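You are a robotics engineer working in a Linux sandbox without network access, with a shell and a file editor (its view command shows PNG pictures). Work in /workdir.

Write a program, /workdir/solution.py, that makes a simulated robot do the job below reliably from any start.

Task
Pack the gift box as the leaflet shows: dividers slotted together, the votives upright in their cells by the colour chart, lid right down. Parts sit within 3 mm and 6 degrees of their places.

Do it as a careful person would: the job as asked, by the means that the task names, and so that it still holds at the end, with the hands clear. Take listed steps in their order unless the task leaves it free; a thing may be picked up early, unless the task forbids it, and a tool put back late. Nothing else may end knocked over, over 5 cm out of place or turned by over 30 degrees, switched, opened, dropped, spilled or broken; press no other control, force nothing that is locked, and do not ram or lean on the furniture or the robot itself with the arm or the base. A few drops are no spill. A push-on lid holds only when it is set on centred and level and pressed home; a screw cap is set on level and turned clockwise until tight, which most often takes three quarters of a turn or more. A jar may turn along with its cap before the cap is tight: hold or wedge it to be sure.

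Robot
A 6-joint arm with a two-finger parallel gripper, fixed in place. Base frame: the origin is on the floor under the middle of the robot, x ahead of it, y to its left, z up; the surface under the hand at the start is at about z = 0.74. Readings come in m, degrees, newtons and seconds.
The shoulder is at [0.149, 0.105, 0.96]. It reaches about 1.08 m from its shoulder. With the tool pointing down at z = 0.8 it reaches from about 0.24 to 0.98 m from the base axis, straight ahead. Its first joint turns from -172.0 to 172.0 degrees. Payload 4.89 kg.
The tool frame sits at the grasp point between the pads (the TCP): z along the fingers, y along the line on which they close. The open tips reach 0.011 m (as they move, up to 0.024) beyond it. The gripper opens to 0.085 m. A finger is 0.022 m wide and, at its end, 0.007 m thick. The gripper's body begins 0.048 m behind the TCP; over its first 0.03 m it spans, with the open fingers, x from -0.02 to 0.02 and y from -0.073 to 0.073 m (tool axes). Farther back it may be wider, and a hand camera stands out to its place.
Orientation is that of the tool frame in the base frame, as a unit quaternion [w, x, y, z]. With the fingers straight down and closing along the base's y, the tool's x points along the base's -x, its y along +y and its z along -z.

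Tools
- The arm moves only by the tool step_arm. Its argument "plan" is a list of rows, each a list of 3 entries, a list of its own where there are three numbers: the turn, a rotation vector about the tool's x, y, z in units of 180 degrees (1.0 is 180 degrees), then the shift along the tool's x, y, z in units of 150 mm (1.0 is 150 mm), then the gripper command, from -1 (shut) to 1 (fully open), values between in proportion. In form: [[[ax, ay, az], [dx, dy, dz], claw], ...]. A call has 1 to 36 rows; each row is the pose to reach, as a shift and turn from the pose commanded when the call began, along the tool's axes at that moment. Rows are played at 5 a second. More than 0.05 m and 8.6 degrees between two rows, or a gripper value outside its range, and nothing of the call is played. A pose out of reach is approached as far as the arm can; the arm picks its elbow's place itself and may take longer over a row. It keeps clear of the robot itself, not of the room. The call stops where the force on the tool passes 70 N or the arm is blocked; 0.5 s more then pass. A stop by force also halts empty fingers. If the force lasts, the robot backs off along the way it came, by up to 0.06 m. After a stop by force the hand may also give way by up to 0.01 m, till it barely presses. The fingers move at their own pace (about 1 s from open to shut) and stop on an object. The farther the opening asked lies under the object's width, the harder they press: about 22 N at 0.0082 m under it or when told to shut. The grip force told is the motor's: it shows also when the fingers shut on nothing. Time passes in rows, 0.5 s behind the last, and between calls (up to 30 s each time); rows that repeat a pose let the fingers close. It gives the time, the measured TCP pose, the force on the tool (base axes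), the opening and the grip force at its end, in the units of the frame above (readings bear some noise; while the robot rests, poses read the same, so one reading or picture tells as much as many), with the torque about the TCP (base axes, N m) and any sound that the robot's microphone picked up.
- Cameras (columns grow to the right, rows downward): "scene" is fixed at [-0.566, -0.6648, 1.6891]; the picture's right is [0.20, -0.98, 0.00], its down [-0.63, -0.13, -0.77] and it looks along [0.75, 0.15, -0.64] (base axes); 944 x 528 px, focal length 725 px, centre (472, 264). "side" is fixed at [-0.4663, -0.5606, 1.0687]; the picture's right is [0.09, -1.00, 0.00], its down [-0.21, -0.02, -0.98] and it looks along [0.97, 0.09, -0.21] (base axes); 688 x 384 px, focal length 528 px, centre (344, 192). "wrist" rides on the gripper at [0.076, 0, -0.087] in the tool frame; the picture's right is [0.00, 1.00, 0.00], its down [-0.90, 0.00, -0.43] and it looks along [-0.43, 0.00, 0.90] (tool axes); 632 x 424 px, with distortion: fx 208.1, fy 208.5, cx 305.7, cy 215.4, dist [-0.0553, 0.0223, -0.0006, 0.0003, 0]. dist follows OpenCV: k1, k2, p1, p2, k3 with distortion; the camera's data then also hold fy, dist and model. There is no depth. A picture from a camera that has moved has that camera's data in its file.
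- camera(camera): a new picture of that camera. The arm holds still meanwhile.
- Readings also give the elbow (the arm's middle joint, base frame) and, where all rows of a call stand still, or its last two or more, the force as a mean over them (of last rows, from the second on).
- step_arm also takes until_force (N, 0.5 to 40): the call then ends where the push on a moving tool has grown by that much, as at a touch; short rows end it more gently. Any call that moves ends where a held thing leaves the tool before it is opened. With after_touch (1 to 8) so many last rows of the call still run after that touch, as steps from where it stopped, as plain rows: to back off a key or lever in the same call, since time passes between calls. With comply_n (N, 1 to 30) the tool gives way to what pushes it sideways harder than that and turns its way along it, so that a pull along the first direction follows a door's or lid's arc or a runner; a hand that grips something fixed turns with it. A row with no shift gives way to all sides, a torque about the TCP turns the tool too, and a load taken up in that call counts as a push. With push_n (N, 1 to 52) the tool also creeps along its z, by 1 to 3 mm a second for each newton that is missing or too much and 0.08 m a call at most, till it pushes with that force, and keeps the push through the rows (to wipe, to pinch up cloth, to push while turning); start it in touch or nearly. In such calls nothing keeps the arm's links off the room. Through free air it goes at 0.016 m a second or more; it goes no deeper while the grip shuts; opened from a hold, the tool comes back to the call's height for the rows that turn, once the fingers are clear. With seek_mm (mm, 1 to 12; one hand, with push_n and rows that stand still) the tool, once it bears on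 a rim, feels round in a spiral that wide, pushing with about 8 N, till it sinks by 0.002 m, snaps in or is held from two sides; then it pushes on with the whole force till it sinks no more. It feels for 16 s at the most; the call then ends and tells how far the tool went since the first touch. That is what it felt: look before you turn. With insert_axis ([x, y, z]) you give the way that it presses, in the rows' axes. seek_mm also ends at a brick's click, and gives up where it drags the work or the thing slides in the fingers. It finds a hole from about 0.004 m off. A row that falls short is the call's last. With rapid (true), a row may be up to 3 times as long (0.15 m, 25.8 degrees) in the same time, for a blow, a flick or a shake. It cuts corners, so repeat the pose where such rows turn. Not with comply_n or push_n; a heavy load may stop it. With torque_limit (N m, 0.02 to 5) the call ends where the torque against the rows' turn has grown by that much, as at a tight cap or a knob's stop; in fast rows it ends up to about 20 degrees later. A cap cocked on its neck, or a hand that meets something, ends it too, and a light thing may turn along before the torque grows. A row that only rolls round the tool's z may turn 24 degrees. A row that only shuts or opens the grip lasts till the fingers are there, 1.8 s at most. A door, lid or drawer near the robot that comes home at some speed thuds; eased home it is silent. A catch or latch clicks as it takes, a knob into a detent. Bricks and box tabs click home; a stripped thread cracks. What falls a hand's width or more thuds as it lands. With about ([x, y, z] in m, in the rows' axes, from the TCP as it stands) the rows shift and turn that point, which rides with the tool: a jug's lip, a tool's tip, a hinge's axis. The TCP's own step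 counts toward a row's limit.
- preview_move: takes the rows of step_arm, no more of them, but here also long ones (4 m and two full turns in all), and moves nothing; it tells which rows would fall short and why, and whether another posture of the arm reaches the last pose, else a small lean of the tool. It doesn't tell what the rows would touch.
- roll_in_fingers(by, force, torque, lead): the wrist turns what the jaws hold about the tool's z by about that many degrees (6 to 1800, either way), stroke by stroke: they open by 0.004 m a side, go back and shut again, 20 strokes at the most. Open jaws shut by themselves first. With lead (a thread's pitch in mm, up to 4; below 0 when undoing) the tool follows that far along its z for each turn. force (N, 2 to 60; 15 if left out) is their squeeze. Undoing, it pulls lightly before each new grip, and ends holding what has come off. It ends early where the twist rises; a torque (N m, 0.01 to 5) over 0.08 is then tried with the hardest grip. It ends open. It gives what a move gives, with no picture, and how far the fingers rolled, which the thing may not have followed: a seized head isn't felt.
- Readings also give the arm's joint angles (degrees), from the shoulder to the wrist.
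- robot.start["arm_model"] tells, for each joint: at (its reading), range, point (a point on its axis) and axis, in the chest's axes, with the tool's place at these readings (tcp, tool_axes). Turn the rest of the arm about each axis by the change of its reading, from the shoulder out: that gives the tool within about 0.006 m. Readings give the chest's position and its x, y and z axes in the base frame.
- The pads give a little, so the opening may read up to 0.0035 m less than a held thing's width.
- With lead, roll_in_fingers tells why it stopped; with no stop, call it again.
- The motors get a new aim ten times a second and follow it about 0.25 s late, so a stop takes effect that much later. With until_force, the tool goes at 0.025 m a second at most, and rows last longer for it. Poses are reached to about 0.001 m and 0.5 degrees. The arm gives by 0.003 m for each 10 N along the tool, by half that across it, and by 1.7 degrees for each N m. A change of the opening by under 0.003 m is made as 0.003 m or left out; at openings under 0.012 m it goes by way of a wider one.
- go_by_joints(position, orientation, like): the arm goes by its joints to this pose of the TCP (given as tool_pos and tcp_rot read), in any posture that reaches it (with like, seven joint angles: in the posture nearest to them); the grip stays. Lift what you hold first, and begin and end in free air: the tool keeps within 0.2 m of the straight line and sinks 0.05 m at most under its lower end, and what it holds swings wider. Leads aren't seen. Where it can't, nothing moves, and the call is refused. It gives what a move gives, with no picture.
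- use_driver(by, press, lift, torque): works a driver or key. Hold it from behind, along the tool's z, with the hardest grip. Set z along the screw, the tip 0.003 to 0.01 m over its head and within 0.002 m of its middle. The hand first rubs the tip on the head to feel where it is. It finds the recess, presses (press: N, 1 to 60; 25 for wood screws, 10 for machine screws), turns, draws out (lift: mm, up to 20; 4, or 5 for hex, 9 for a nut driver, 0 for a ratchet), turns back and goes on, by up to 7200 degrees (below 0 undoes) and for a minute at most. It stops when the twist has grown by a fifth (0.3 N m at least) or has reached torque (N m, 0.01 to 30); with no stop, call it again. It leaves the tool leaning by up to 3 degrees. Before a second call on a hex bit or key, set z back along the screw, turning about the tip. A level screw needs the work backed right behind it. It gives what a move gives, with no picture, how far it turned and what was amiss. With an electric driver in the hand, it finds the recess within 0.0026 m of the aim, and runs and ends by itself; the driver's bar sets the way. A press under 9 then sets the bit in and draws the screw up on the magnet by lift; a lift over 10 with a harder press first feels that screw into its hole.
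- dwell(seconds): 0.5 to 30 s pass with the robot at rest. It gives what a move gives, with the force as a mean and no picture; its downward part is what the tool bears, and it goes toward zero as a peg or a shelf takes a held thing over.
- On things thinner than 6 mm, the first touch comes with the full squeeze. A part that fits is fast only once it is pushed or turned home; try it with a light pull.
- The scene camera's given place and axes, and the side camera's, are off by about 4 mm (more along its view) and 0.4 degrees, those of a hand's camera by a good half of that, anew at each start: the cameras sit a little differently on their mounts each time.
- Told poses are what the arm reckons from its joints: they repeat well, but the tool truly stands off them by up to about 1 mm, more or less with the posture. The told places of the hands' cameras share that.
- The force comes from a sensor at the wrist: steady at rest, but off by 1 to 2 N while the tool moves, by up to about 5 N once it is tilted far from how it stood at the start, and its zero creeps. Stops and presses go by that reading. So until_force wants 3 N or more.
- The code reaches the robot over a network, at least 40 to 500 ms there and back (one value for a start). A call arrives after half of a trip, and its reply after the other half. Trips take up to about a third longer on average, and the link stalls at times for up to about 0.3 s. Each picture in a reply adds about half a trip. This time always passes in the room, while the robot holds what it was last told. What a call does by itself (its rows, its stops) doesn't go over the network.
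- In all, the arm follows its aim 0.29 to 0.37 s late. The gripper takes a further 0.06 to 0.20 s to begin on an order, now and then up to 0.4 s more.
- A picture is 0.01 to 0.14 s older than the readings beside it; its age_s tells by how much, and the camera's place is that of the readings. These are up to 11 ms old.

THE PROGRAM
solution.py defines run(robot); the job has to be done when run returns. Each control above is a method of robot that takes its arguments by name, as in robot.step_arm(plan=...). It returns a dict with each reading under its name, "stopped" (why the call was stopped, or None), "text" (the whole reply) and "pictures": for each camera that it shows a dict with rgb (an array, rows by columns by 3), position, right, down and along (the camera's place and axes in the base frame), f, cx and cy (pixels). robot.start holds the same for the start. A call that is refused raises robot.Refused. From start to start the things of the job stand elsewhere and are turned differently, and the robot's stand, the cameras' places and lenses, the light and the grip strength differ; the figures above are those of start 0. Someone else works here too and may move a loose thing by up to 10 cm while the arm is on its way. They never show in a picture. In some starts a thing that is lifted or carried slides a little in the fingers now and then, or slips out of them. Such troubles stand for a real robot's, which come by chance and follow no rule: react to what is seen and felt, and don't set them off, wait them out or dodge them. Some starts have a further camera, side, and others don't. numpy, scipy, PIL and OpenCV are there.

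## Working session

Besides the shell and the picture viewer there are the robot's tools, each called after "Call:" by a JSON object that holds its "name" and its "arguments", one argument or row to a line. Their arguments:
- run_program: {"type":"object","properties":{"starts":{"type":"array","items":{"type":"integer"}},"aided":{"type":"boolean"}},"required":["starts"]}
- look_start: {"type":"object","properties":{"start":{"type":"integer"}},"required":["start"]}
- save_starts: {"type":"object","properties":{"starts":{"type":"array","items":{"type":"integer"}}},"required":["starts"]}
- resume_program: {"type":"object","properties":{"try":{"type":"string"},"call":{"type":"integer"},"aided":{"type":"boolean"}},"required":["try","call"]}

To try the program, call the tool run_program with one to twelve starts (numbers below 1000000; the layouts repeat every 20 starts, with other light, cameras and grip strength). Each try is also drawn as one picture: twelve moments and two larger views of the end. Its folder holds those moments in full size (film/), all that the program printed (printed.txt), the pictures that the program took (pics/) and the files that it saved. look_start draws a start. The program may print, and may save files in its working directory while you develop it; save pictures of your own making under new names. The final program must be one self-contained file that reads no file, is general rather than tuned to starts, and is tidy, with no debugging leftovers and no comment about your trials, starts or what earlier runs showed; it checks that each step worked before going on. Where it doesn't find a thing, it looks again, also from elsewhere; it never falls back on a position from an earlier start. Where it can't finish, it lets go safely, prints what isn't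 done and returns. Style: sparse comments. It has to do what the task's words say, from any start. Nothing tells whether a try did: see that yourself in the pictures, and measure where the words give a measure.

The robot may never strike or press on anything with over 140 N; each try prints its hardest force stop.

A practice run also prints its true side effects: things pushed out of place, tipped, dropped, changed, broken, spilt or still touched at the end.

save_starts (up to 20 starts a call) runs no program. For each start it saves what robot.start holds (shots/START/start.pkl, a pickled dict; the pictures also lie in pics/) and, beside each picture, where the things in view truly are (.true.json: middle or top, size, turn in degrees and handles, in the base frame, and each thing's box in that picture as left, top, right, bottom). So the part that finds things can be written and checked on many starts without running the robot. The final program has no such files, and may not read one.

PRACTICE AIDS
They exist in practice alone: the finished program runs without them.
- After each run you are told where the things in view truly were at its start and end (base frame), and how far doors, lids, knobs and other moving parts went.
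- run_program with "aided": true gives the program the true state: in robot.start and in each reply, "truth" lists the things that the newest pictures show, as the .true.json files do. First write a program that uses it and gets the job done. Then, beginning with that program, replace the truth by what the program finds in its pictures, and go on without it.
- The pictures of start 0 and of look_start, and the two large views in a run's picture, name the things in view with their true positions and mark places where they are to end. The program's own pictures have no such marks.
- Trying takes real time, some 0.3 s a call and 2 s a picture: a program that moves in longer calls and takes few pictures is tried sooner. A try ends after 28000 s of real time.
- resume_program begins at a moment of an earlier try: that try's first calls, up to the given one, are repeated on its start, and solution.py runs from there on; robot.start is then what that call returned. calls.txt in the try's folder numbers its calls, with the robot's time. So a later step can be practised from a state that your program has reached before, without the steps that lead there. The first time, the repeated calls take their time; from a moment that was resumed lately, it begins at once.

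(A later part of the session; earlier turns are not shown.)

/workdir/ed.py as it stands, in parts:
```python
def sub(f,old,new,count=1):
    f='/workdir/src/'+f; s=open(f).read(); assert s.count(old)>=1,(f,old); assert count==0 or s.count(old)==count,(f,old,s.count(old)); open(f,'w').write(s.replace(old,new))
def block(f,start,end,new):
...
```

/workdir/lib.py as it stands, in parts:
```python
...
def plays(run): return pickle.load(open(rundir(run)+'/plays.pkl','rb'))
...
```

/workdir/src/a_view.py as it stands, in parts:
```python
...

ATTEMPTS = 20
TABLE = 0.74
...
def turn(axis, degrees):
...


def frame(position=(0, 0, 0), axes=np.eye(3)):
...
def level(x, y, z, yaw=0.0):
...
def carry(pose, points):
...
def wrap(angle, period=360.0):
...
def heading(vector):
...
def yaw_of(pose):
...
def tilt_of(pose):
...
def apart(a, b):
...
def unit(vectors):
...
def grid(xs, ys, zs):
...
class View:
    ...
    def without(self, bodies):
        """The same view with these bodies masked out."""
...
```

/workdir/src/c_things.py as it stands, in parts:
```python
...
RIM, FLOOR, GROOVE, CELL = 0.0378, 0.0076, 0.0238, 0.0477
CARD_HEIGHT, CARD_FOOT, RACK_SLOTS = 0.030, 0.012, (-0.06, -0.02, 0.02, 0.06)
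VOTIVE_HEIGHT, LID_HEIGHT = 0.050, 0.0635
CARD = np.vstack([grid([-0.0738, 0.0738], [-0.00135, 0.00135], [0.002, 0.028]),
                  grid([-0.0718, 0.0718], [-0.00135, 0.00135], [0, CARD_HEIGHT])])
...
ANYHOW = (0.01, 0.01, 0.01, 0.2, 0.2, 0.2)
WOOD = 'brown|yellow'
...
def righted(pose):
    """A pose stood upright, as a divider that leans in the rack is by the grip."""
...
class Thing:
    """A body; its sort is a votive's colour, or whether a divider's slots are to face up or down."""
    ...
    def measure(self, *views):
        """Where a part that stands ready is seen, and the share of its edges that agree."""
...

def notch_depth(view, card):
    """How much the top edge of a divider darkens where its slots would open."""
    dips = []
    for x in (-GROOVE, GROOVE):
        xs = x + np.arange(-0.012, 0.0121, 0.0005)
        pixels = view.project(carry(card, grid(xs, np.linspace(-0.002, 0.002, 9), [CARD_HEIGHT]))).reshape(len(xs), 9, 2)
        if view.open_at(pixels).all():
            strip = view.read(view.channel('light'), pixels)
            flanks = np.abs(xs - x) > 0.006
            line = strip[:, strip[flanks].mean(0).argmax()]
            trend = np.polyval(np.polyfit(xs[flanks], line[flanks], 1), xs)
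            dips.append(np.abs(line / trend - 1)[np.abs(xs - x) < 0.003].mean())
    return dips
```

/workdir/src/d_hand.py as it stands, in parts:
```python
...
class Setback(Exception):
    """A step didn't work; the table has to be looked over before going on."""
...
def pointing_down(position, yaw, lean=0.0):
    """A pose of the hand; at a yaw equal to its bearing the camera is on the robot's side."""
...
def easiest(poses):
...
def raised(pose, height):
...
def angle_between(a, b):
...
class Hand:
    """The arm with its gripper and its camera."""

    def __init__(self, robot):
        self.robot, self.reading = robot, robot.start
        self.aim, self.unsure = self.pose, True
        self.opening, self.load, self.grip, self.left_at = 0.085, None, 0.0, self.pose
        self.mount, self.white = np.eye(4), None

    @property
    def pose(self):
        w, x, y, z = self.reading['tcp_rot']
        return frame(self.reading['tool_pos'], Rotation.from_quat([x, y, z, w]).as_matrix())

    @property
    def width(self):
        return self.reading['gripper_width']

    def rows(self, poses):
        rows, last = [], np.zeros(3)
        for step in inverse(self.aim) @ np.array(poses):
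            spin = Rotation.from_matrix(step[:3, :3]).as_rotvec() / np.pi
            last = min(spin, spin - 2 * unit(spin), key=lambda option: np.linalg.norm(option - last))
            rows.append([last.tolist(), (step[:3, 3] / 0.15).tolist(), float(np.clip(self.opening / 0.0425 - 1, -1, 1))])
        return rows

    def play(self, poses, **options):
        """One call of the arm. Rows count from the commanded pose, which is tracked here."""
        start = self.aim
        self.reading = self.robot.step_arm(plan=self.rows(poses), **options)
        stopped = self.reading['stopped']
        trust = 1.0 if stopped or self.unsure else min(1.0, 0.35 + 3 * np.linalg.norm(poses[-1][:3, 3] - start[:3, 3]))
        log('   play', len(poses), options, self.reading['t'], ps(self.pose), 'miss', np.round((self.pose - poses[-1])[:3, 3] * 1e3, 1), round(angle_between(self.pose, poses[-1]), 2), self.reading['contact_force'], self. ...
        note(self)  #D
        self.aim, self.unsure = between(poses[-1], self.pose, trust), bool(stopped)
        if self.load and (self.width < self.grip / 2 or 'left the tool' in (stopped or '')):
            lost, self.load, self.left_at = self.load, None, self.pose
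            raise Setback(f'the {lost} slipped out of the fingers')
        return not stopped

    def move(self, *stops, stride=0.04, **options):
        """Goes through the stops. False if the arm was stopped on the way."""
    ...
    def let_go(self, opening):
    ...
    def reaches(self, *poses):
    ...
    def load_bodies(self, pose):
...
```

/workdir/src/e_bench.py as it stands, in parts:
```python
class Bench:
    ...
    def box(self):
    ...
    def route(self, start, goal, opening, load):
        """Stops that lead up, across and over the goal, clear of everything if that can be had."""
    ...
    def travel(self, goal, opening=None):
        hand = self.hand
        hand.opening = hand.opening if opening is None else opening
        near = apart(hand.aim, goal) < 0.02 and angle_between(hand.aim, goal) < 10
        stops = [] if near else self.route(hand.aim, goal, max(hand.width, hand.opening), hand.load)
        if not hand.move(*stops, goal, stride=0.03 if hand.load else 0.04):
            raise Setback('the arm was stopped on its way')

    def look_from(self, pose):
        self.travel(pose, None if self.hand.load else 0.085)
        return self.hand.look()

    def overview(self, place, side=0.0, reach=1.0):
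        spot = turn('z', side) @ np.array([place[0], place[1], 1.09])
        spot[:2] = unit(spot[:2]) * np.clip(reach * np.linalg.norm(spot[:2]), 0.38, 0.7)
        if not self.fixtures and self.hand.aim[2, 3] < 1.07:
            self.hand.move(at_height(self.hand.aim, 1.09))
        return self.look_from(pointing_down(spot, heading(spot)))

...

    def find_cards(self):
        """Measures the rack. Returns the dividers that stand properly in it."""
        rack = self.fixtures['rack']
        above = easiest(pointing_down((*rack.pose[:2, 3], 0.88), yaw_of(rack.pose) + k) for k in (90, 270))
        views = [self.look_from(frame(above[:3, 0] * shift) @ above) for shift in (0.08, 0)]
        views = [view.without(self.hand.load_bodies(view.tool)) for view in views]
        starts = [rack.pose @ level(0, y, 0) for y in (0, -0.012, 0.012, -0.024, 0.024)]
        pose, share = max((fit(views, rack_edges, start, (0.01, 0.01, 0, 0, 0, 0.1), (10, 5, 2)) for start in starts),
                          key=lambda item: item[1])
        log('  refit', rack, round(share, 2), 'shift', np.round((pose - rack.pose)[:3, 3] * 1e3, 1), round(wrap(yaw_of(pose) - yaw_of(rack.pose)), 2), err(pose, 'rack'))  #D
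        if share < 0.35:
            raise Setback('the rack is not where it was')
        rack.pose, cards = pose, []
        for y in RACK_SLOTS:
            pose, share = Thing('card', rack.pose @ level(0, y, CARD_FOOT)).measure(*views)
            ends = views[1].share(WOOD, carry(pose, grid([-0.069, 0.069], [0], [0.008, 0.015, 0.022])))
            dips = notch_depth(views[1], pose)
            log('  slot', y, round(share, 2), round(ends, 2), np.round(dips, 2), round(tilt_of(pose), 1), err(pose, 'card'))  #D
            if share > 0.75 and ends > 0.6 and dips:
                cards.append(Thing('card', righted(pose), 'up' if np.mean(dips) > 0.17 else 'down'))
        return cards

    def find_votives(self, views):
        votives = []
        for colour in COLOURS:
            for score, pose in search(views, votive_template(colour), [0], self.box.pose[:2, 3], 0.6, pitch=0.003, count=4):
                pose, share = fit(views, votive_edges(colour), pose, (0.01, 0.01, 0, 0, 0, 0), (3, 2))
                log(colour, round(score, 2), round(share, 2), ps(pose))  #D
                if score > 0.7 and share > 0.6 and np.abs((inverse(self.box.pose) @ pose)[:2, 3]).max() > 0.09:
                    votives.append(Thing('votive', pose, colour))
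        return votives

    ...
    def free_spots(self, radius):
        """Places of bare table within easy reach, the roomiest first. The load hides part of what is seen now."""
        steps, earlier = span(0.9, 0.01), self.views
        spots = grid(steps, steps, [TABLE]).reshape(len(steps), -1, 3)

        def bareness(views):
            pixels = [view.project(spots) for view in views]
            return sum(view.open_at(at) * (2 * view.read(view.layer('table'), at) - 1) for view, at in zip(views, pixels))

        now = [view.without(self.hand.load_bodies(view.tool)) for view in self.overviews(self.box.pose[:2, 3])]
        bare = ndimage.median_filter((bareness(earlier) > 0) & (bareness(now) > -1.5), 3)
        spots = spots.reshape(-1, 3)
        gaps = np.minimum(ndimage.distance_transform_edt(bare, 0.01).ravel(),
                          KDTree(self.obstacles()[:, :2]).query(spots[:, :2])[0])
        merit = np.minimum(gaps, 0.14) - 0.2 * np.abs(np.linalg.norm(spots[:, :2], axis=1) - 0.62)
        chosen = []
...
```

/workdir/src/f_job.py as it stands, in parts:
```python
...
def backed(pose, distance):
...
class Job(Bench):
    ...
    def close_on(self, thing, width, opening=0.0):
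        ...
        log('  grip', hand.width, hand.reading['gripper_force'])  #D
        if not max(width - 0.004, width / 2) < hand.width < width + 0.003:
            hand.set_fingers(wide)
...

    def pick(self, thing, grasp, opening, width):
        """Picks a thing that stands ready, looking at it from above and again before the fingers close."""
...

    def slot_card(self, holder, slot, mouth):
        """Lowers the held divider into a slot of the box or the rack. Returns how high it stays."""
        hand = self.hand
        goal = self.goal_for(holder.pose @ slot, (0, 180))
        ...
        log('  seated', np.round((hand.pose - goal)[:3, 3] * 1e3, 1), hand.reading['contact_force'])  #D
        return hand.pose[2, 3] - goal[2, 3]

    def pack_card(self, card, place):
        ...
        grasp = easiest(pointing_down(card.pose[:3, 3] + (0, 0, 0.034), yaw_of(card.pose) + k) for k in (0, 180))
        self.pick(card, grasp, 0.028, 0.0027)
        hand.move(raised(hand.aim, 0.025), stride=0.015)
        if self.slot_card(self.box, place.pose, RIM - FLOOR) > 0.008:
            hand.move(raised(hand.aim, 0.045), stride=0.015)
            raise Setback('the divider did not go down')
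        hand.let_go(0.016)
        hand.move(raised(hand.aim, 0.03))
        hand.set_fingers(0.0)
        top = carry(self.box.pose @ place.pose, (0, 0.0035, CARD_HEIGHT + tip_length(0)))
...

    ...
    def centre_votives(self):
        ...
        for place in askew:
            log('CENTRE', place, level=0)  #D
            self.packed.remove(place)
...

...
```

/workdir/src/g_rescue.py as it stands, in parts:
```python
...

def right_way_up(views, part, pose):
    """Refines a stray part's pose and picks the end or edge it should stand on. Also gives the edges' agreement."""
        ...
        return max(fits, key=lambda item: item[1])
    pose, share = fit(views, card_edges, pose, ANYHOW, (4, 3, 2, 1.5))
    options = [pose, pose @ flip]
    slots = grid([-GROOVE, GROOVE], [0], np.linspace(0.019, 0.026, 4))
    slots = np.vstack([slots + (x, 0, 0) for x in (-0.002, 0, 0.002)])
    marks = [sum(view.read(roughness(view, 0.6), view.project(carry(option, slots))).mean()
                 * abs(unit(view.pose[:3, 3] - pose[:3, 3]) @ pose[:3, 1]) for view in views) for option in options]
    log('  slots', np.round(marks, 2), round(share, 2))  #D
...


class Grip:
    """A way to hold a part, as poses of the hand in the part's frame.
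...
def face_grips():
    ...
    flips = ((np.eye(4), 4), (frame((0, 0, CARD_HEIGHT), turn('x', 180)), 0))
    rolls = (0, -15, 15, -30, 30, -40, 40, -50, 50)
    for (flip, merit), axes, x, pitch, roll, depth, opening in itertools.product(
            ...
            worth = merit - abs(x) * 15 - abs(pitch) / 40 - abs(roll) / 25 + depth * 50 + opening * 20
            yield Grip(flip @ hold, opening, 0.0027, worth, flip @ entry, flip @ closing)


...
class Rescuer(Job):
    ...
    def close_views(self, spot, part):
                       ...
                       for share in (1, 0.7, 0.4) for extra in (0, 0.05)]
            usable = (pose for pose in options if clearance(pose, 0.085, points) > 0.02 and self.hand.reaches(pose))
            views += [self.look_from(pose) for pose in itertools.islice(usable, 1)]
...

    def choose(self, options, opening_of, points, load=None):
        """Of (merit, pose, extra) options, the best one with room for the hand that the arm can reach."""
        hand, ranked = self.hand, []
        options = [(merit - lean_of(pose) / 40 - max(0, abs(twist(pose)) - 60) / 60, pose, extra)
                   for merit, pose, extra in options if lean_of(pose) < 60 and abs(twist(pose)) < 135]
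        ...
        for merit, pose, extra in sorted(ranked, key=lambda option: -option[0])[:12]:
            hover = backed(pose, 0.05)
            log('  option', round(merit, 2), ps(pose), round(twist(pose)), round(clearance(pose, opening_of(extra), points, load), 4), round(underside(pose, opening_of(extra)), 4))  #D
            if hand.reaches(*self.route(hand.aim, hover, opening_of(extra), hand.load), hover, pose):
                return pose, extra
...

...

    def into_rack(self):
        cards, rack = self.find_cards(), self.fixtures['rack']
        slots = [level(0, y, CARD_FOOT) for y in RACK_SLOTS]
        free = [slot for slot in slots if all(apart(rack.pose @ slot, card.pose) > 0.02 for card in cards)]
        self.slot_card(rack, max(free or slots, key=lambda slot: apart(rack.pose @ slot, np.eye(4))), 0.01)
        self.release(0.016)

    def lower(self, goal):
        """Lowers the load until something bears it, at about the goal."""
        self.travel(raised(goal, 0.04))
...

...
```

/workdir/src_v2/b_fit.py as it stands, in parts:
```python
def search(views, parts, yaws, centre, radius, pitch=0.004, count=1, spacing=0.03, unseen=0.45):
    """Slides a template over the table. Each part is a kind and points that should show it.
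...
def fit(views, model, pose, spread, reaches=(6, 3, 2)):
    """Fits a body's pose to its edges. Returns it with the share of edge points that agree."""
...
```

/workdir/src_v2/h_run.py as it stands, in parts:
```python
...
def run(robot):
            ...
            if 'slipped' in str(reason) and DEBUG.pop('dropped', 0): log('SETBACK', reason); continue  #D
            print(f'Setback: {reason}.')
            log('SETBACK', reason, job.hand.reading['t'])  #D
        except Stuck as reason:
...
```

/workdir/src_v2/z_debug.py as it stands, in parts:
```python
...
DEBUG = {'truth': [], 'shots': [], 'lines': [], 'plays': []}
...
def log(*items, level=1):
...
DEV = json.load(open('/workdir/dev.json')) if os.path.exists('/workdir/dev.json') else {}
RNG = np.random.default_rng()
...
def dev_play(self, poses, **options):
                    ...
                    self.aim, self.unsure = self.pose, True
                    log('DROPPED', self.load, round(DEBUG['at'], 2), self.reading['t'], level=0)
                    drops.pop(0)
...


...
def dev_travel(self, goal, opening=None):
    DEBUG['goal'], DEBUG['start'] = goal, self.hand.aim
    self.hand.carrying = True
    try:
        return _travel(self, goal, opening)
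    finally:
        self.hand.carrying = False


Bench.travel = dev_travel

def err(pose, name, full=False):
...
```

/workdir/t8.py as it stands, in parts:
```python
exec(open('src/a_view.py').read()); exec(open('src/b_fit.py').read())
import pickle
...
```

```bash
cd /workdir && python3 - <<'E'
import glob,pickle,collections
c=collections.Counter()
for f in glob.glob('runs/*/plays.pkl'):
    for p in pickle.load(open(f,'rb')):
        if 'out of reach' in p['text']: c[f.split('/')[1]]+=1
print(c)
E
python3 - <<'E'
import sys; sys.path.insert(0,'/workdir')
from ed import *
sub('d_hand.py','''        stopped = self.reading['stopped']
''','''        text = self.reading['text']
        stopped = bool(self.reading['stopped']) or 'out of reach' in text
''')
sub('d_hand.py',"(stopped or '')[:70]","(self.reading['stopped'] or 'SHORT' * stopped)[:70]")
sub('d_hand.py',"self.pose, trust), bool(stopped)","self.pose, trust), stopped")
sub('d_hand.py',"if self.load and (self.width < self.grip / 2 or 'left the tool' in (stopped or '')):","if self.load and (self.width < self.grip / 2 or not self.squeezing or 'left the tool' in text):")
sub('d_hand.py','''    def rows(self''','''    @property
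    def squeezing(self):
        return self.reading['gripper_force'] > 0.6

    def rows(self''')
sub('f_job.py',"if not max(width - 0.004, width / 2) < hand.width < width + 0.003:","if not (hand.squeezing and abs(hand.width - width) < min(0.004, width / 2)):")
sub('e_bench.py','''        spot = turn('z', side) @ np.array([place[0], place[1], 1.09])
        spot[:2] = unit(spot[:2]) * np.clip(reach * np.linalg.norm(spot[:2]), 0.38, 0.7)
''','''        bearing = max(heading(place) + side, -80)
        spot = turn('z', bearing) @ (np.clip(reach * np.linalg.norm(place[:2]), 0.38, 0.7), 0, 1.09)
''')
sub('e_bench.py',"pointing_down(spot, heading(spot)))","pointing_down(spot, bearing))")
sub('e_bench.py','''    def look_from(self''','''    def within_reach(self, opening, goal, *further):
        hand = self.hand
        return hand.reaches(*self.route(hand.aim, goal, opening, hand.load), goal, *further)

    def look_from(self''')
block('e_bench.py','    def find_cards','    def find_votives','''    def measure_rack(self):
        """Returns the views that the rack was measured in; one is from nearly above each slot."""
        rack = self.fixtures['rack']
        above = easiest(pointing_down((*rack.pose[:2, 3], 0.88), yaw_of(rack.pose) + k) for k in (90, 270))
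        views = [self.look_from(frame(above[:3, 0] * shift) @ above) for shift in (0.06, -0.02, -0.09)]
        views = [view.without(self.hand.load_bodies(view.tool)) for view in views]
        starts = [rack.pose @ level(0, y, 0) for y in (0, -0.012, 0.012, -0.024, 0.024)]
        pose, share = max((fit(views, rack_edges, start, (0.01, 0.01, 0, 0, 0, 0.1), (10, 5, 2)) for start in starts),
                          key=lambda item: item[1])
        log('  refit', rack, round(share, 2), 'shift', np.round((pose - rack.pose)[:3, 3] * 1e3, 1), round(wrap(yaw_of(pose) - yaw_of(rack.pose)), 2), err(pose, 'rack'))  #D
        if share < 0.35:
            raise Setback('the rack is not where it was')
        rack.pose = pose
        return views

    def find_cards(self):
        """The dividers that stand properly in the rack."""
        views, cards = self.measure_rack(), []
        for slot in RACK_SLOTS:
            pose, share = Thing('card', self.fixtures['rack'].pose @ slot).measure(*views)
            dips = notch_depth(views, pose)
            log('  slot', slot[1, 3], round(share, 2), round(ends_shown(views, pose), 2), np.round(dips, 2), round(tilt_of(pose), 1), err(pose, 'card'))  #D
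            if share > 0.75 and ends_shown(views, pose) > 0.6 and dips:
                cards.append(Thing('card', righted(pose), 'up' if np.mean(dips) > 0.17 else 'down'))
        return cards

''')
sub('c_things.py',"CARD_HEIGHT, CARD_FOOT, RACK_SLOTS = 0.030, 0.012, (-0.06, -0.02, 0.02, 0.06)\nVOTIVE_HEIGHT, LID_HEIGHT = 0.050, 0.0635\n",
 "CARD_HEIGHT, CARD_THICKNESS, CARD_FOOT = 0.030, 0.0027, 0.012\nVOTIVE_HEIGHT, LID_HEIGHT = 0.050, 0.0635\nRACK_SLOTS = [level(0, y, CARD_FOOT) for y in (-0.06, -0.02, 0.02, 0.06)]\n")
sub('c_things.py','''def notch_depth(view, card):
    """How much the top edge of a divider darkens where its slots would open."""
    dips = []
''','''def overhead(views, pose):
    return min(views, key=lambda view: apart(view.pose, pose))


def ends_shown(views, card):
    """How much is seen of a divider's ends, which stand out from the rack."""
    return overhead(views, card).share(WOOD, carry(card, grid([-0.069, 0.069], [0], [0.008, 0.015, 0.022])))


def notch_depth(views, card):
    """How much the top edge of a divider darkens where its slots would open."""
    view, dips = overhead(views, card), []
''')
sub('f_job.py',"self.pick(card, grasp, 0.028, 0.0027)","self.pick(card, grasp, 0.028, CARD_THICKNESS)")
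block('f_job.py','    def slot_card','        hand = self.hand','''    def slot_card(self, holder, slot, mouth):
        """Lowers the held divider into a slot of the box or the rack, and lets go of it there."""
''')
sub('f_job.py','''        return hand.pose[2, 3] - goal[2, 3]
''','''        if hand.pose[2, 3] > goal[2, 3] + 0.0085:
            hand.move(raised(hand.aim, 0.045), stride=0.015)
            raise Setback('the divider did not go down')
        hand.let_go(0.016)
        hand.move(raised(hand.aim, 0.03))
''')
sub('f_job.py','''        if self.slot_card(self.box, place.pose, RIM - FLOOR) > 0.008:
            hand.move(raised(hand.aim, 0.045), stride=0.015)
            raise Setback('the divider did not go down')
        hand.let_go(0.016)
        hand.move(raised(hand.aim, 0.03))
''','''        self.slot_card(self.box, place.pose, RIM - FLOOR)
''')
block('g_rescue.py','    def into_rack','    def lower','''    def into_rack(self):
        views, rack = self.measure_rack(), self.fixtures['rack']
        log('  bare', [round(ends_shown(views, rack.pose @ slot), 2) for slot in RACK_SLOTS])  #D
        bare = [slot for slot in RACK_SLOTS if ends_shown(views, rack.pose @ slot) < 0.3]
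        if not bare:
            raise Setback('no free slot was seen in the rack')
        self.slot_card(rack, bare[self.random.integers(len(bare))], 0.014)

''')
sub('g_rescue.py',"pose, share = fit(views, card_edges, pose, ANYHOW, (4, 3, 2, 1.5))\n",'''pose, share = fit(views, card_edges, pose, ANYHOW, (4, 3, 2, 1.5))
    flat, flat_share = fit(views, card_edges, laid_flat(pose), (0.01, 0, 0.01, 0, 0.1, 0), (4, 3, 2, 1.5))
    log('  flat', round(share, 2), round(flat_share, 2), round(angle_between(flat, pose), 1), np.round((flat - pose)[:3, 3] * 1e3, 1))  #D
    if flat_share > share - 0.08 and angle_between(flat, pose) < 15:
        pose, share = flat, flat_share
''')
sub('g_rescue.py','def right_way_up(','''def laid_flat(card):
    """The nearest pose in which a divider lies flat on the table or on the lid."""
    x, y, z = carry(card, (0, 0, CARD_HEIGHT / 2))
    ground = TABLE + LID_HEIGHT * (z > TABLE + LID_HEIGHT / 2)
    return (level(x, y, ground + CARD_THICKNESS / 2, yaw_of(card)) @ frame(axes=turn('x', np.copysign(90, card[2, 1])))
            @ level(0, 0, -CARD_HEIGHT / 2))


def right_way_up(''')
sub('g_rescue.py',"rolls = (0, -15, 15, -30, 30, -40, 40, -50, 50)","rolls = (0, -15, 15, -30, 30, -40, 40)")
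sub('g_rescue.py',"yield Grip(flip @ hold, opening, 0.0027,","yield Grip(flip @ hold, opening, CARD_THICKNESS,")
sub('g_rescue.py',"and self.hand.reaches(pose))","and self.within_reach(0.085, pose))")
sub('g_rescue.py','''            hover = backed(pose, 0.05)
''','')
sub('g_rescue.py',"if hand.reaches(*self.route(hand.aim, hover, opening_of(extra), hand.load), hover, pose):","if self.within_reach(opening_of(extra), backed(pose, 0.05), pose):")
sub('g_rescue.py',"        hand, ranked = self.hand, []\n","        ranked = []\n")
sub('g_rescue.py',", level=0)  #D",")  #D",0)
sub('e_bench.py',"merit = np.minimum(gaps, 0.14) - 0.2 * np.abs(np.linalg.norm(spots[:, :2], axis=1) - 0.62)",
 "handy = (self.box.pose[:2, 3] + self.fixtures['rack'].pose[:2, 3]) / 2\n        merit = (np.minimum(gaps, 0.14) - 0.2 * np.abs(np.linalg.norm(spots[:, :2], axis=1) - 0.62)\n                 - 0.15 * np.linalg.norm(spots[:, :2] - handy, axis=1))")
E
cat t25.py
```

```text
Counter({'021_start54': 9, '021_start47': 1})
from lib import *
import os
NAMES={'card':'card divider','votive':'votive','lid':'gift lid'};HALF={'card':.015,'votive':.028,'lid':.042}
class Fake(Rescuer):
    def __init__(s,things): s.things=things
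    def everything(s): return list(s.things)
def cases(runs,kind='card'):
    for d in sorted(sum([glob.glob(f'runs/{r:03d}_*') for r in runs],[])):
        S=None; last=None
        for f in sorted(glob.glob(d+'/stray*.pkl'),key=lambda f:int(f.split('stray')[1][:-4])):
            c=pickle.load(open(f,'rb'))
            if c['part']['kind']!=kind: continue
            S=S or pickle.load(open(d+'/shots.pkl','rb'))
            ss=S[c['first']:c['first']+c['count']]
            things=[Thing(**t) for t in c['things']]
            truths={tuple(t['centre']):t for s in ss for t in s['truth'] if t['name']==NAMES[kind]}
            things=[t for t in things if kind!='card' or t.kind!='card' or not truths or min(np.linalg.norm(carry(t.pose,(0,0,.015))-u['centre']) for u in truths.values())<.004 or t.pose[2,3]<TABLE+.01]
            known=[carry(t.pose,(0,0,HALF[kind])) for t in things if t.kind==kind]
            un=[t for t in truths.values() if all(np.linalg.norm(k-t['centre'])>.006 for k in known)]
            key=sorted(tuple(t['centre']) for t in un)
            if key==last or not un: continue
            last=key
            yield f[5:],[view_of(s) for s in ss],Fake(things),Thing(**c['part']),c,un
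def report(pose,un,kind='card'):
    mid=carry(pose,(0,0,HALF[kind])); t=min(un,key=lambda t:np.linalg.norm(t['centre']-mid))
    return f"err {np.round((t['centre']-mid)*1e3,1)} yaw {wrap(t['yaw']-yaw_of(pose),180):.1f} tilt {tilt_of(pose):.0f}/{t['tilt']} pitch {np.degrees(np.arcsin(pose[2,0])):.1f} z {t['centre'][2]}"
if __name__=='__main__':
  ims=[]; rng=np.random.default_rng(1); kind=sys.argv[2] if len(sys.argv)>2 else 'card'
  for name,views,job,part,c,un in cases(eval(sys.argv[1]),kind):
    cloud=job.spot_stray(views,part,c['hint'] if c['spot'] is None else c['spot'],0.2)
    print(name,len(un),DEBUG['lines'][-1],np.round(un[0]['centre'],3),un[0]['tilt'])
    if cloud is None: continue
    for k in range(2):
        t0=time.time(); pose,share=right_way_up(views,part,locate(views,[job.evidence(v,part) for v in views],part,cloud,rng))
        print('    ',report(pose,un,kind),round(share,2),round(time.time()-t0,1))
    for v in views[:2]:
        x,y=v.project(carry(pose,(0,0,.015))).astype(int); x=np.clip(x,110,520); y=np.clip(y,80,340)
        ims.append(draw(v,[(carry(pose,e.points)[::2],(0,0,255)) for e in part.at(pose).edges(v,pose)],2,(x-110,y-80,x+110,y+80),text=name))
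  sheet(ims,4)
```

```bash
cd /workdir && python3 - <<'E'
import glob,pickle,collections,re,numpy as np
D=collections.defaultdict(list)
for f in glob.glob('runs/*/plays.pkl'):
    for p in pickle.load(open(f,'rb')):
        g=float(re.search(r'gripper_force: (\S+)',p['text'])[1]); w=p['width']
        for k,(a,b) in dict(card=(.002,.003),votive=(.037,.0392),knob=(.0245,.0262),light=(.0285,.0305),open=(.08,.09)).items():
            if a<w<b: D[k].append(g)
for k,v in D.items(): print(k,len(v),np.percentile(v,[0,1,10,50,90,100]))
E
sed -i 's/round(time.time()-t0,1))/[l for l in DEBUG["lines"] if "flat" in l][-1:])/' t25.py; python3 t25.py '[20,21]' card 2>&1 | cut -c1-200 | head -90
```

```text
open 2977 [0.  0.  0.  0.1 0.1 0.3]
card 1526 [14.2 14.8 18.4 28.4 37.1 38.8]
votive 1481 [ 0.  19.6 23.3 31.7 39.4 44.4]
knob 193 [19.6   19.792 23.5   37.7   40.08  44.4  ]
light 42 [0.1   0.141 0.91  4.5   7.89  8.7  ]
021_start44/stray26.pkl 1   stray density 0.13 0.496 -0.214 [ 0.517 -0.169  0.777] 0
     err [-0.2  0.4 -0.1] yaw 0.3 tilt 1/0 pitch -0.9 z 0.777 0.97 ['  flat 0.97 0.1 90.1 [-18.   12.   12.8]']
     err [-0.2  0.4 -0.1] yaw 0.3 tilt 1/0 pitch -0.9 z 0.777 0.97 ['  flat 0.97 0.1 90.1 [-17.9  12.   12.8]']
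021_start44/stray42.pkl 1   stray density 0.71 0.663 -0.166 [ 0.666 -0.166  0.741] 90
     err [-0.4  0.6 -0.3] yaw 0.3 tilt 90/90 pitch -0.0 z 0.741 0.99 ['  flat 1.0 0.99 3.6 [-0.2  0.1 -1.1]']
     err [-0.4  0.6 -0.3] yaw 0.3 tilt 90/90 pitch -0.0 z 0.741 0.99 ['  flat 1.0 0.99 3.6 [-0.1  0.   0.7]']
021_start44/stray53.pkl 1   stray density 0.63 0.681 -0.175 [ 0.683 -0.171  0.741] 90
     err [-0.7  0.3 -0.3] yaw 0.2 tilt 90/90 pitch -0.0 z 0.741 0.94 ['  flat 0.95 0.94 4.3 [-0.1  0.1 -1. ]']
     err [-0.7  0.3 -0.3] yaw 0.2 tilt 90/90 pitch -0.0 z 0.741 0.94 ['  flat 0.95 0.94 4.3 [-0.   0.   1.2]']
021_start44/stray85.pkl 1   stray density 0.68 0.678 -0.173 [ 0.682 -0.17   0.741] 90
     err [ 0.1  0.7 -0.3] yaw 0.5 tilt 90/90 pitch -0.0 z 0.741 0.98 ['  flat 0.99 0.98 4.9 [-0.1  0.1 -1.6]']
     err [ 0.1  0.7 -0.3] yaw 0.5 tilt 90/90 pitch -0.0 z 0.741 0.98 ['  flat 0.99 0.98 4.9 [0. 0. 1.]']
021_start44/stray101.pkl 1   stray density 0.65 0.678 -0.175 [ 0.681 -0.17   0.741] 90
     err [-0.6  0.5 -0.3] yaw 0.6 tilt 90/90 pitch 0.0 z 0.741 0.98 ['  flat 0.99 0.98 4.7 [0.1 0.  0.7]']
     err [-0.6  0.5 -0.3] yaw 0.6 tilt 90/90 pitch -0.0 z 0.741 0.98 ['  flat 0.99 0.98 4.7 [ 0.1 -0.   0.7]']
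021_start44/stray149.pkl 1   stray density 0.65 0.678 -0.174 [ 0.68  -0.17   0.741] 90
     err [-0.7  0.  -0.3] yaw 0.1 tilt 90/90 pitch -0.0 z 0.741 0.98 ['  flat 0.99 0.98 5.3 [-0.1  0.  -2.1]']
     err [-0.7  0.  -0.3] yaw 0.1 tilt 90/90 pitch -0.0 z 0.741 0.98 ['  flat 0.99 0.98 5.3 [ 0.1 -0.1  0.7]']
021_start44/stray160.pkl 1   stray density 0.66 0.687 -0.184 [ 0.689 -0.18   0.741] 90
     err [-0.7 -0.1 -0.3] yaw 0.7 tilt 90/90 pitch -0.0 z 0.741 0.98 ['  flat 0.99 0.98 4.9 [-0.1  0.1 -1.5]']
     err [-0.7 -0.1 -0.3] yaw 0.7 tilt 90/90 pitch -0.0 z 0.741 0.98 ['  flat 0.99 0.98 4.9 [-0.1  0.1 -1.5]']
021_start44/stray192.pkl 1   stray density 0.67 0.685 -0.183 [ 0.688 -0.179  0.741] 90
     err [-0.7  0.4 -0.3] yaw 0.2 tilt 90/90 pitch 0.0 z 0.741 0.98 ['  flat 0.99 0.98 5.0 [-0.1  0.1 -1.7]']
     err [-0.7  0.4 -0.3] yaw 0.2 tilt 90/90 pitch 0.0 z 0.741 0.98 ['  flat 0.99 0.98 5.0 [0.  0.  0.9]']
021_start44/stray203.pkl 1   stray density 0.65 0.693 -0.194 [ 0.695 -0.189  0.741] 90
     err [-0.5  0.4 -0.3] yaw -0.2 tilt 90/90 pitch 0.0 z 0.741 0.98 ['  flat 0.99 0.98 4.8 [ 0.1 -0.   0.7]']
     err [-0.5  0.4 -0.3] yaw -0.2 tilt 90/90 pitch 0.0 z 0.741 0.98 ['  flat 0.99 0.98 4.8 [ 0.1 -0.   0.7]']
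021_start44/stray235.pkl 1   stray density 0.64 0.692 -0.193 [ 0.694 -0.189  0.741] 90
     err [-0.4  0.2 -0.3] yaw -0.2 tilt 90/90 pitch 0.0 z 0.741 0.98 ['  flat 0.98 0.98 4.3 [-0.   0.   1.2]']
     err [-0.4  0.2 -0.3] yaw -0.2 tilt 90/90 pitch 0.0 z 0.741 0.98 ['  flat 0.98 0.98 4.3 [-0.   0.   1.2]']
021_start44/stray267.pkl 1   stray density 0.65 0.689 -0.196 [ 0.693 -0.188  0.741] 90
     err [-0.7  0.6 -0.3] yaw 0.1 tilt 90/90 pitch -0.0 z 0.741 0.98 ['  flat 0.99 0.98 5.0 [-0.1  0.  -1.8]']
     err [-0.7  0.6 -0.3] yaw 0.1 tilt 90/90 pitch 0.0 z 0.741 0.98 ['  flat 0.99 0.98 5.0 [-0.1  0.  -1.8]']
021_start44/stray299.pkl 1   stray density 0.64 0.689 -0.194 [ 0.692 -0.188  0.741] 90
     err [-0.9  0.2 -0.3] yaw 0.5 tilt 90/90 pitch -0.0 z 0.741 0.98 ['  flat 0.99 0.98 4.8 [-0.   0.1 -1.3]']
     err [-0.9  0.2 -0.3] yaw 0.5 tilt 90/90 pitch 0.0 z 0.741 0.98 ['  flat 0.99 0.98 4.8 [-0.   0.1 -1.3]']
021_start47/stray21.pkl 1   stray density 0.64 0.613 -0.279 [ 0.658 -0.265  0.763] 90
     err [ 0.5 -1.1 -0.8] yaw 0.0 tilt 89/90 pitch 0.1 z 0.763 0.96 ['  flat 0.96 0.26 2.0 [  0.2  -3.6 -22.3]']
     err [ 0.5 -1.1 -0.9] yaw 0.0 tilt 89/90 pitch -0.0 z 0.763 0.96 ['  flat 0.96 0.26 2.0 [  0.2  -3.7 -22.3]']
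021_start47/stray36.pkl 1   stray density 0.81 0.925 -0.126 [ 0.905 -0.138  0.805] 90
     err [-0.1 -0.6  0.2] yaw 0.0 tilt 90/90 pitch -0.0 z 0.805 0.99 ['  flat 0.99 0.99 0.5 [ 0.1 -0.2 -0.9]']
     err [-0.1 -0.6  0.2] yaw 0.0 tilt 90/90 pitch 0.0 z 0.805 0.99 ['  flat 0.99 0.99 0.5 [ 0.1 -0.2 -0.6]']
021_start47/stray54.pkl 2   stray density 0.14 0.703 -0.368 [ 0.754 -0.337  0.776] 15
     err [ 1.2 -3.1  1.2] yaw -0.6 tilt 1/15 pitch 0.1 z 0.776 0.7 ['  flat 0.7 0.33 88.6 [  8.3 -12.2  15.1]']
     err [ 1.2 -3.1  1.2] yaw -0.6 tilt 1/15 pitch -0.1 z 0.776 0.7 ['  flat 0.7 0.33 88.5 [  8.3 -12.2  15.1]']
021_start47/stray73.pkl 2   stray density 0.08 0.815 -0.295 [ 0.756 -0.334  0.776] 10
     err [ 0.4 -1.3 -2. ] yaw -0.4 tilt 10/10 pitch 0.4 z 0.776 0.91 ['  flat 0.91 0.19 79.7 [  7.1 -11.8  41.6]']
     err [ 0.4 -1.3 -2. ] yaw -0.4 tilt 10/10 pitch -0.4 z 0.776 0.91 ['  flat 0.91 0.19 79.7 [  7.2 -11.8  41.6]']
021_start47/stray88.pkl 2   stray density 0.1 0.815 -0.294 [ 0.756 -0.333  0.776] 10
     err [-0.1 -1.3 -0.7] yaw -0.1 tilt 10/10 pitch -0.1 z 0.776 0.83 ['  flat 0.83 0.22 80.0 [  6.9 -10.3  42.9]']
     err [-0.1 -1.3 -0.7] yaw -0.1 tilt 10/10 pitch 0.1 z 0.776 0.83 ['  flat 0.83 0.22 80.0 [  6.9 -10.4  42.9]']
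021_start47/stray107.pkl 2   stray density 0.1 0.7 -0.363 [ 0.753 -0.333  0.776] 10
     err [ 0.3 -1.2 -1.6] yaw -0.9 tilt 11/10 pitch 0.3 z 0.776 0.8 ['  flat 0.8 0.1 79.4 [-6.1 10.  12.5]']
     err [ 0.3 -1.2 -1.5] yaw -0.9 tilt 11/10 pitch -0.3 z 0.776 0.8 ['  flat 0.8 0.1 79.4 [  6.4 -11.   42. ]']
021_start47/stray122.pkl 2   stray density 0.11 0.815 -0.296 [ 0.755 -0.336  0.767] 10
     err [-0.3 -0.7 -0.2] yaw -0.1 tilt 166/167 pitch -0.1 z 0.776 0.88 ['  flat 0.88 0.12 76.5 [  6.1 -12.1  14.1]']
     err [-0.3 -0.7 -0.2] yaw -0.1 tilt 166/167 pitch 0.1 z 0.776 0.88 ['  flat 0.88 0.12 76.5 [  6.1 -12.1  14.1]']
021_start48/stray30.pkl 1   stray density 0.01 0.487 -0.215 [ 0.52  -0.172  0.774] 174
     err [-0.8  0.2 -0.5] yaw -0.3 tilt 6/174 pitch -6.0 z 0.774 0.99 ['  flat 0.99 0.06 89.9 [-14.6  11.   15.4]']
     err [-0.8  0.2 -0.5] yaw -0.3 tilt 6/174 pitch 6.0 z 0.774 0.99 ['  flat 0.99 0.06 89.9 [-14.6  11.   15.4]']
021_start48/stray46.pkl 2   stray density 0.12 0.525 -0.236 [ 0.559 -0.189  0.776] 166
     err [-1.  -0.3 -1.3] yaw -0.6 tilt 167/166 pitch 0.2 z 0.776 0.82 ['  flat 0.82 0.26 76.7 [ 7.7 -7.7 42.2]']
     err [-1.1 -1.4 -1.1] yaw -0.9 tilt 169/166 pitch 0.6 z 0.776 0.77 ['  flat 0.77 0.26 79.2 [ 8.2 -9.2 42.4]']
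021_start48/stray64.pkl 2   stray density 0.79 0.006 -0.649 [-0.018 -0.656  0.744] 90
     err [-0.6  1.5  2.7] yaw -0.2 tilt 90/90 pitch -0.0 z 0.744 0.68 ['  flat 0.51 0.68 13.9 [ -0.1   0.9 -12.6]']
     err [-0.6  1.5  2.7] yaw -0.2 tilt 90/90 pitch -0.0 z 0.744 0.68 ['  flat 0.38 0.68 9.7 [ -2.2   2.7 -15. ]']
021_start48/stray75.pkl 2   stray density 0.76 0.01 -0.659 [-0.013 -0.667  0.744] 90
     err [-1.6  0.7 -2.2] yaw -0.3 tilt 83/90 pitch -0.4 z 0.744 0.71 ['  flat 0.71 0.57 7.1 [-0.2 -0.3 -3. ]']
     err [-1.6  0.7 -2.2] yaw -0.3 tilt 83/90 pitch 0.4 z 0.744 0.71 ['  flat 0.71 0.57 7.2 [-0.2 -0.3 -3. ]']
021_start48/stray94.pkl 2   stray density 0.66 0.82 -0.013 [ 0.822 -0.016  0.805] 90
     err [-0.6  0.2  0.2] yaw 0.4 tilt 90/90 pitch -0.0 z 0.805 0.97 ['  flat 0.99 0.97 2.3 [ 0.2 -0.1 -1.7]']
     err [-0.6  0.2  0.2] yaw 0.4 tilt 90/90 pitch 0.0 z 0.805 0.97 ['  flat 0.99 0.97 2.3 [ 0.2 -0.1 -0.4]']
021_start48/stray110.pkl 2   stray density 0.66 0.817 -0.018 [ 0.818 -0.021  0.805] 90
     err [-0.9 -0.2 -1.1] yaw 0.4 tilt 93/90 pitch 0.0 z 0.805 0.99 ['  flat 0.99 0.9 2.6 [ 0.3 -0.3 -0.6]']
     err [-0.9 -0.2 -1.1] yaw 0.4 tilt 93/90 pitch 0.0 z 0.805 0.99 ['  flat 0.99 0.9 2.6 [ 0.2 -0.3 -1.9]']
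021_start48/stray126.pkl 2   stray density 0.66 0.814 -0.022 [ 0.815 -0.025  0.805] 90
     err [-1.1 -0.1  0.2] yaw -0.3 tilt 90/90 pitch 0.0 z 0.805 0.95 ['  flat 0.99 0.95 2.2 [ 0.3 -0.2 -2. ]']
     err [-1.1 -0.1  0.2] yaw -0.3 tilt 90/90 pitch -0.0 z 0.805 0.95 ['  flat 0.99 0.95 2.2 [ 0.3 -0.2 -2. ]']
021_start48/stray162.pkl 2   stray density 0.66 0.847 -0.058 [ 0.811 -0.03   0.805] 90
     err [ 0.  -0.1  0.2] yaw -0.4 tilt 90/90 pitch 0.0 z 0.805 0.93 ['  flat 0.98 0.93 0.3 [-0.2  0.3 -1.5]']
     err [ 0.  -0.1  0.2] yaw -0.4 tilt 90/90 pitch 0.0 z 0.805 0.93 ['  flat 0.98 0.93 0.3 [-0.2  0.3 -1.5]']
021_start48/stray178.pkl 2   stray density 0.66 0.847 -0.059 [ 0.81  -0.031  0.805] 90
     err [-0.7 -0.2 -1.6] yaw -0.3 tilt 90/90 pitch 0.1 z 0.805 0.99 ['  flat 0.99 0.88 0.1 [-0.2  0.3 -1.8]']
     err [-0.7 -0.2 -1.6] yaw -0.3 tilt 90/90 pitch 0.1 z 0.805 0.99 ['  flat 0.99 0.88 0.1 [-0.2  0.3 -1.8]']
021_start48/stray194.pkl 2   stray density 0.66 0.845 -0.062 [ 0.809 -0.032  0.805] 90
     err [-0.6 -0.1  0.2] yaw -0.1 tilt 90/90 pitch -0.0 z 0.805 0.96 ['  flat 0.99 0.96 1.6 [-0.1  0.2 -1.1]']
     err [-0.6 -0.1  0.2] yaw -0.1 tilt 90/90 pitch 0.0 z 0.805 0.96 ['  flat 0.99 0.96 1.6 [-0.1  0.2 -2. ]']
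021_start48/stray210.pkl 2   stray density 0.66 0.845 -0.061 [ 0.809 -0.033  0.805] 90
     err [-0.4 -0.6  0.2] yaw 0.0 tilt 90/90 pitch -0.0 z 0.805 0.93 ['  flat 0.99 0.93 0.2 [-0.2  0.4 -1.5]']
     err [-0.4 -0.6  0.2] yaw 0.0 tilt 90/90 pitch 0.0 z 0.805 0.93 ['  flat 0.99 0.93 0.2 [-0.2  0.4 -1.6]']
```

```bash
cd /workdir && ls runs/021_start54 | grep -v stray | head -20; python3 - <<'E'
import sys; sys.path.insert(0,'/workdir')
from ed import *
sub('g_rescue.py',"flat_share > share - 0.08 and","flat_share > 0.82 * share and")
sub('a_view.py',"ATTEMPTS = 20","ATTEMPTS = 30")
sub('z_debug.py',"log('DROPPED', self.load, round(DEBUG['at'], 2), self.reading['t'], level=0)","log('DROPPED', self.load, round(DEBUG['at'], 2), self.reading['t'])")
sub('z_debug.py','''    self.hand.carrying = True
''','''    self.hand.carrying = True
    fools = DEV.get('fool', [])
    if fools and self.places and not DEBUG.get('rescuing') and (self.hand.load.kind if self.hand.load else None) == fools[0][1] and fools[0][0] in self.fixtures and RNG.random() < fools[0][2]:
        thing, a = self.fixtures[fools.pop(0)[0]], RNG.uniform(0, 6.28)
        shift = frame(RNG.uniform(0.04, 0.1) * np.array([np.cos(a), np.sin(a), 0]))
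        log('FOOLED', thing, np.round(shift[:2, 3], 3))
        thing.pose, goal = shift @ thing.pose, shift @ goal
''')
sub('h_run.py',"            print(f'Setback: {reason}.')\n","            if DEV: log('SETBACK', reason, job.hand.reading['t']); continue  #D\n            print(f'Setback: {reason}.')\n")
E
cat > summ.py <<'E'
import sys,glob,re
for d in sorted(glob.glob(f'/workdir/runs/{int(sys.argv[1]):03d}_*')):
    out=[]
    for l in open(d+'/log.txt'):
        if l.startswith('DROPPED'): out.append('\n   DROP:'+l.split()[1+('votive' in l)])
        elif l.startswith('FOOLED'): out.append('\n   FOOL:'+l.split()[1])
        elif m:=re.match(r'STRAY .*\((\S+),(\S+),(\S+)\) yaw \S+ tilt (\S+) +(.*)',l):
            e=re.match(r'\[ *(\S+) +(\S+) +(\S+?) *\]',m[5]); e=max(abs(float(x)) for x in e.groups()) if e else -1
            out.append(f'[z{(float(m[3])-.74)*1e3:.0f} t{float(m[4]):.0f} e{e:.0f}]')
        elif m:=re.match(r'GRIP (light)?.*lean (\d+) roll (\d+)',l): out.append('pinch' if m[1] else f'grip{m[2]}/{m[3]}')
        elif l.startswith('DRAG'): out.append('drag')
        elif l.startswith('CENTRE'): out.append('centre')
        elif l.startswith('SETBACK') and not (out and 'DROP' in out[-1]): out.append('<'+re.sub(r' [\d.]+$','',l[8:].strip()).replace('the ','')+'>')
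        elif l.startswith('PACK'):
            if out and out[-1].strip('.')=='' : out[-1]+='.'
            else: out.append('.')
    print(d.split('_start')[1],' '.join(out)[:int(sys.argv[2]) if len(sys.argv)>2 else 900])
E
echo '{"drop": [["card",0.8,0.05,0.3],["card",0.8,0.05,0.5]], "stop": true}' > dev.json; python3 build.py
```

```text
calls.txt
film
film.png
log.txt
pics
plays.pkl
printed.txt
shots.pkl
solution.py
1776 lines
```

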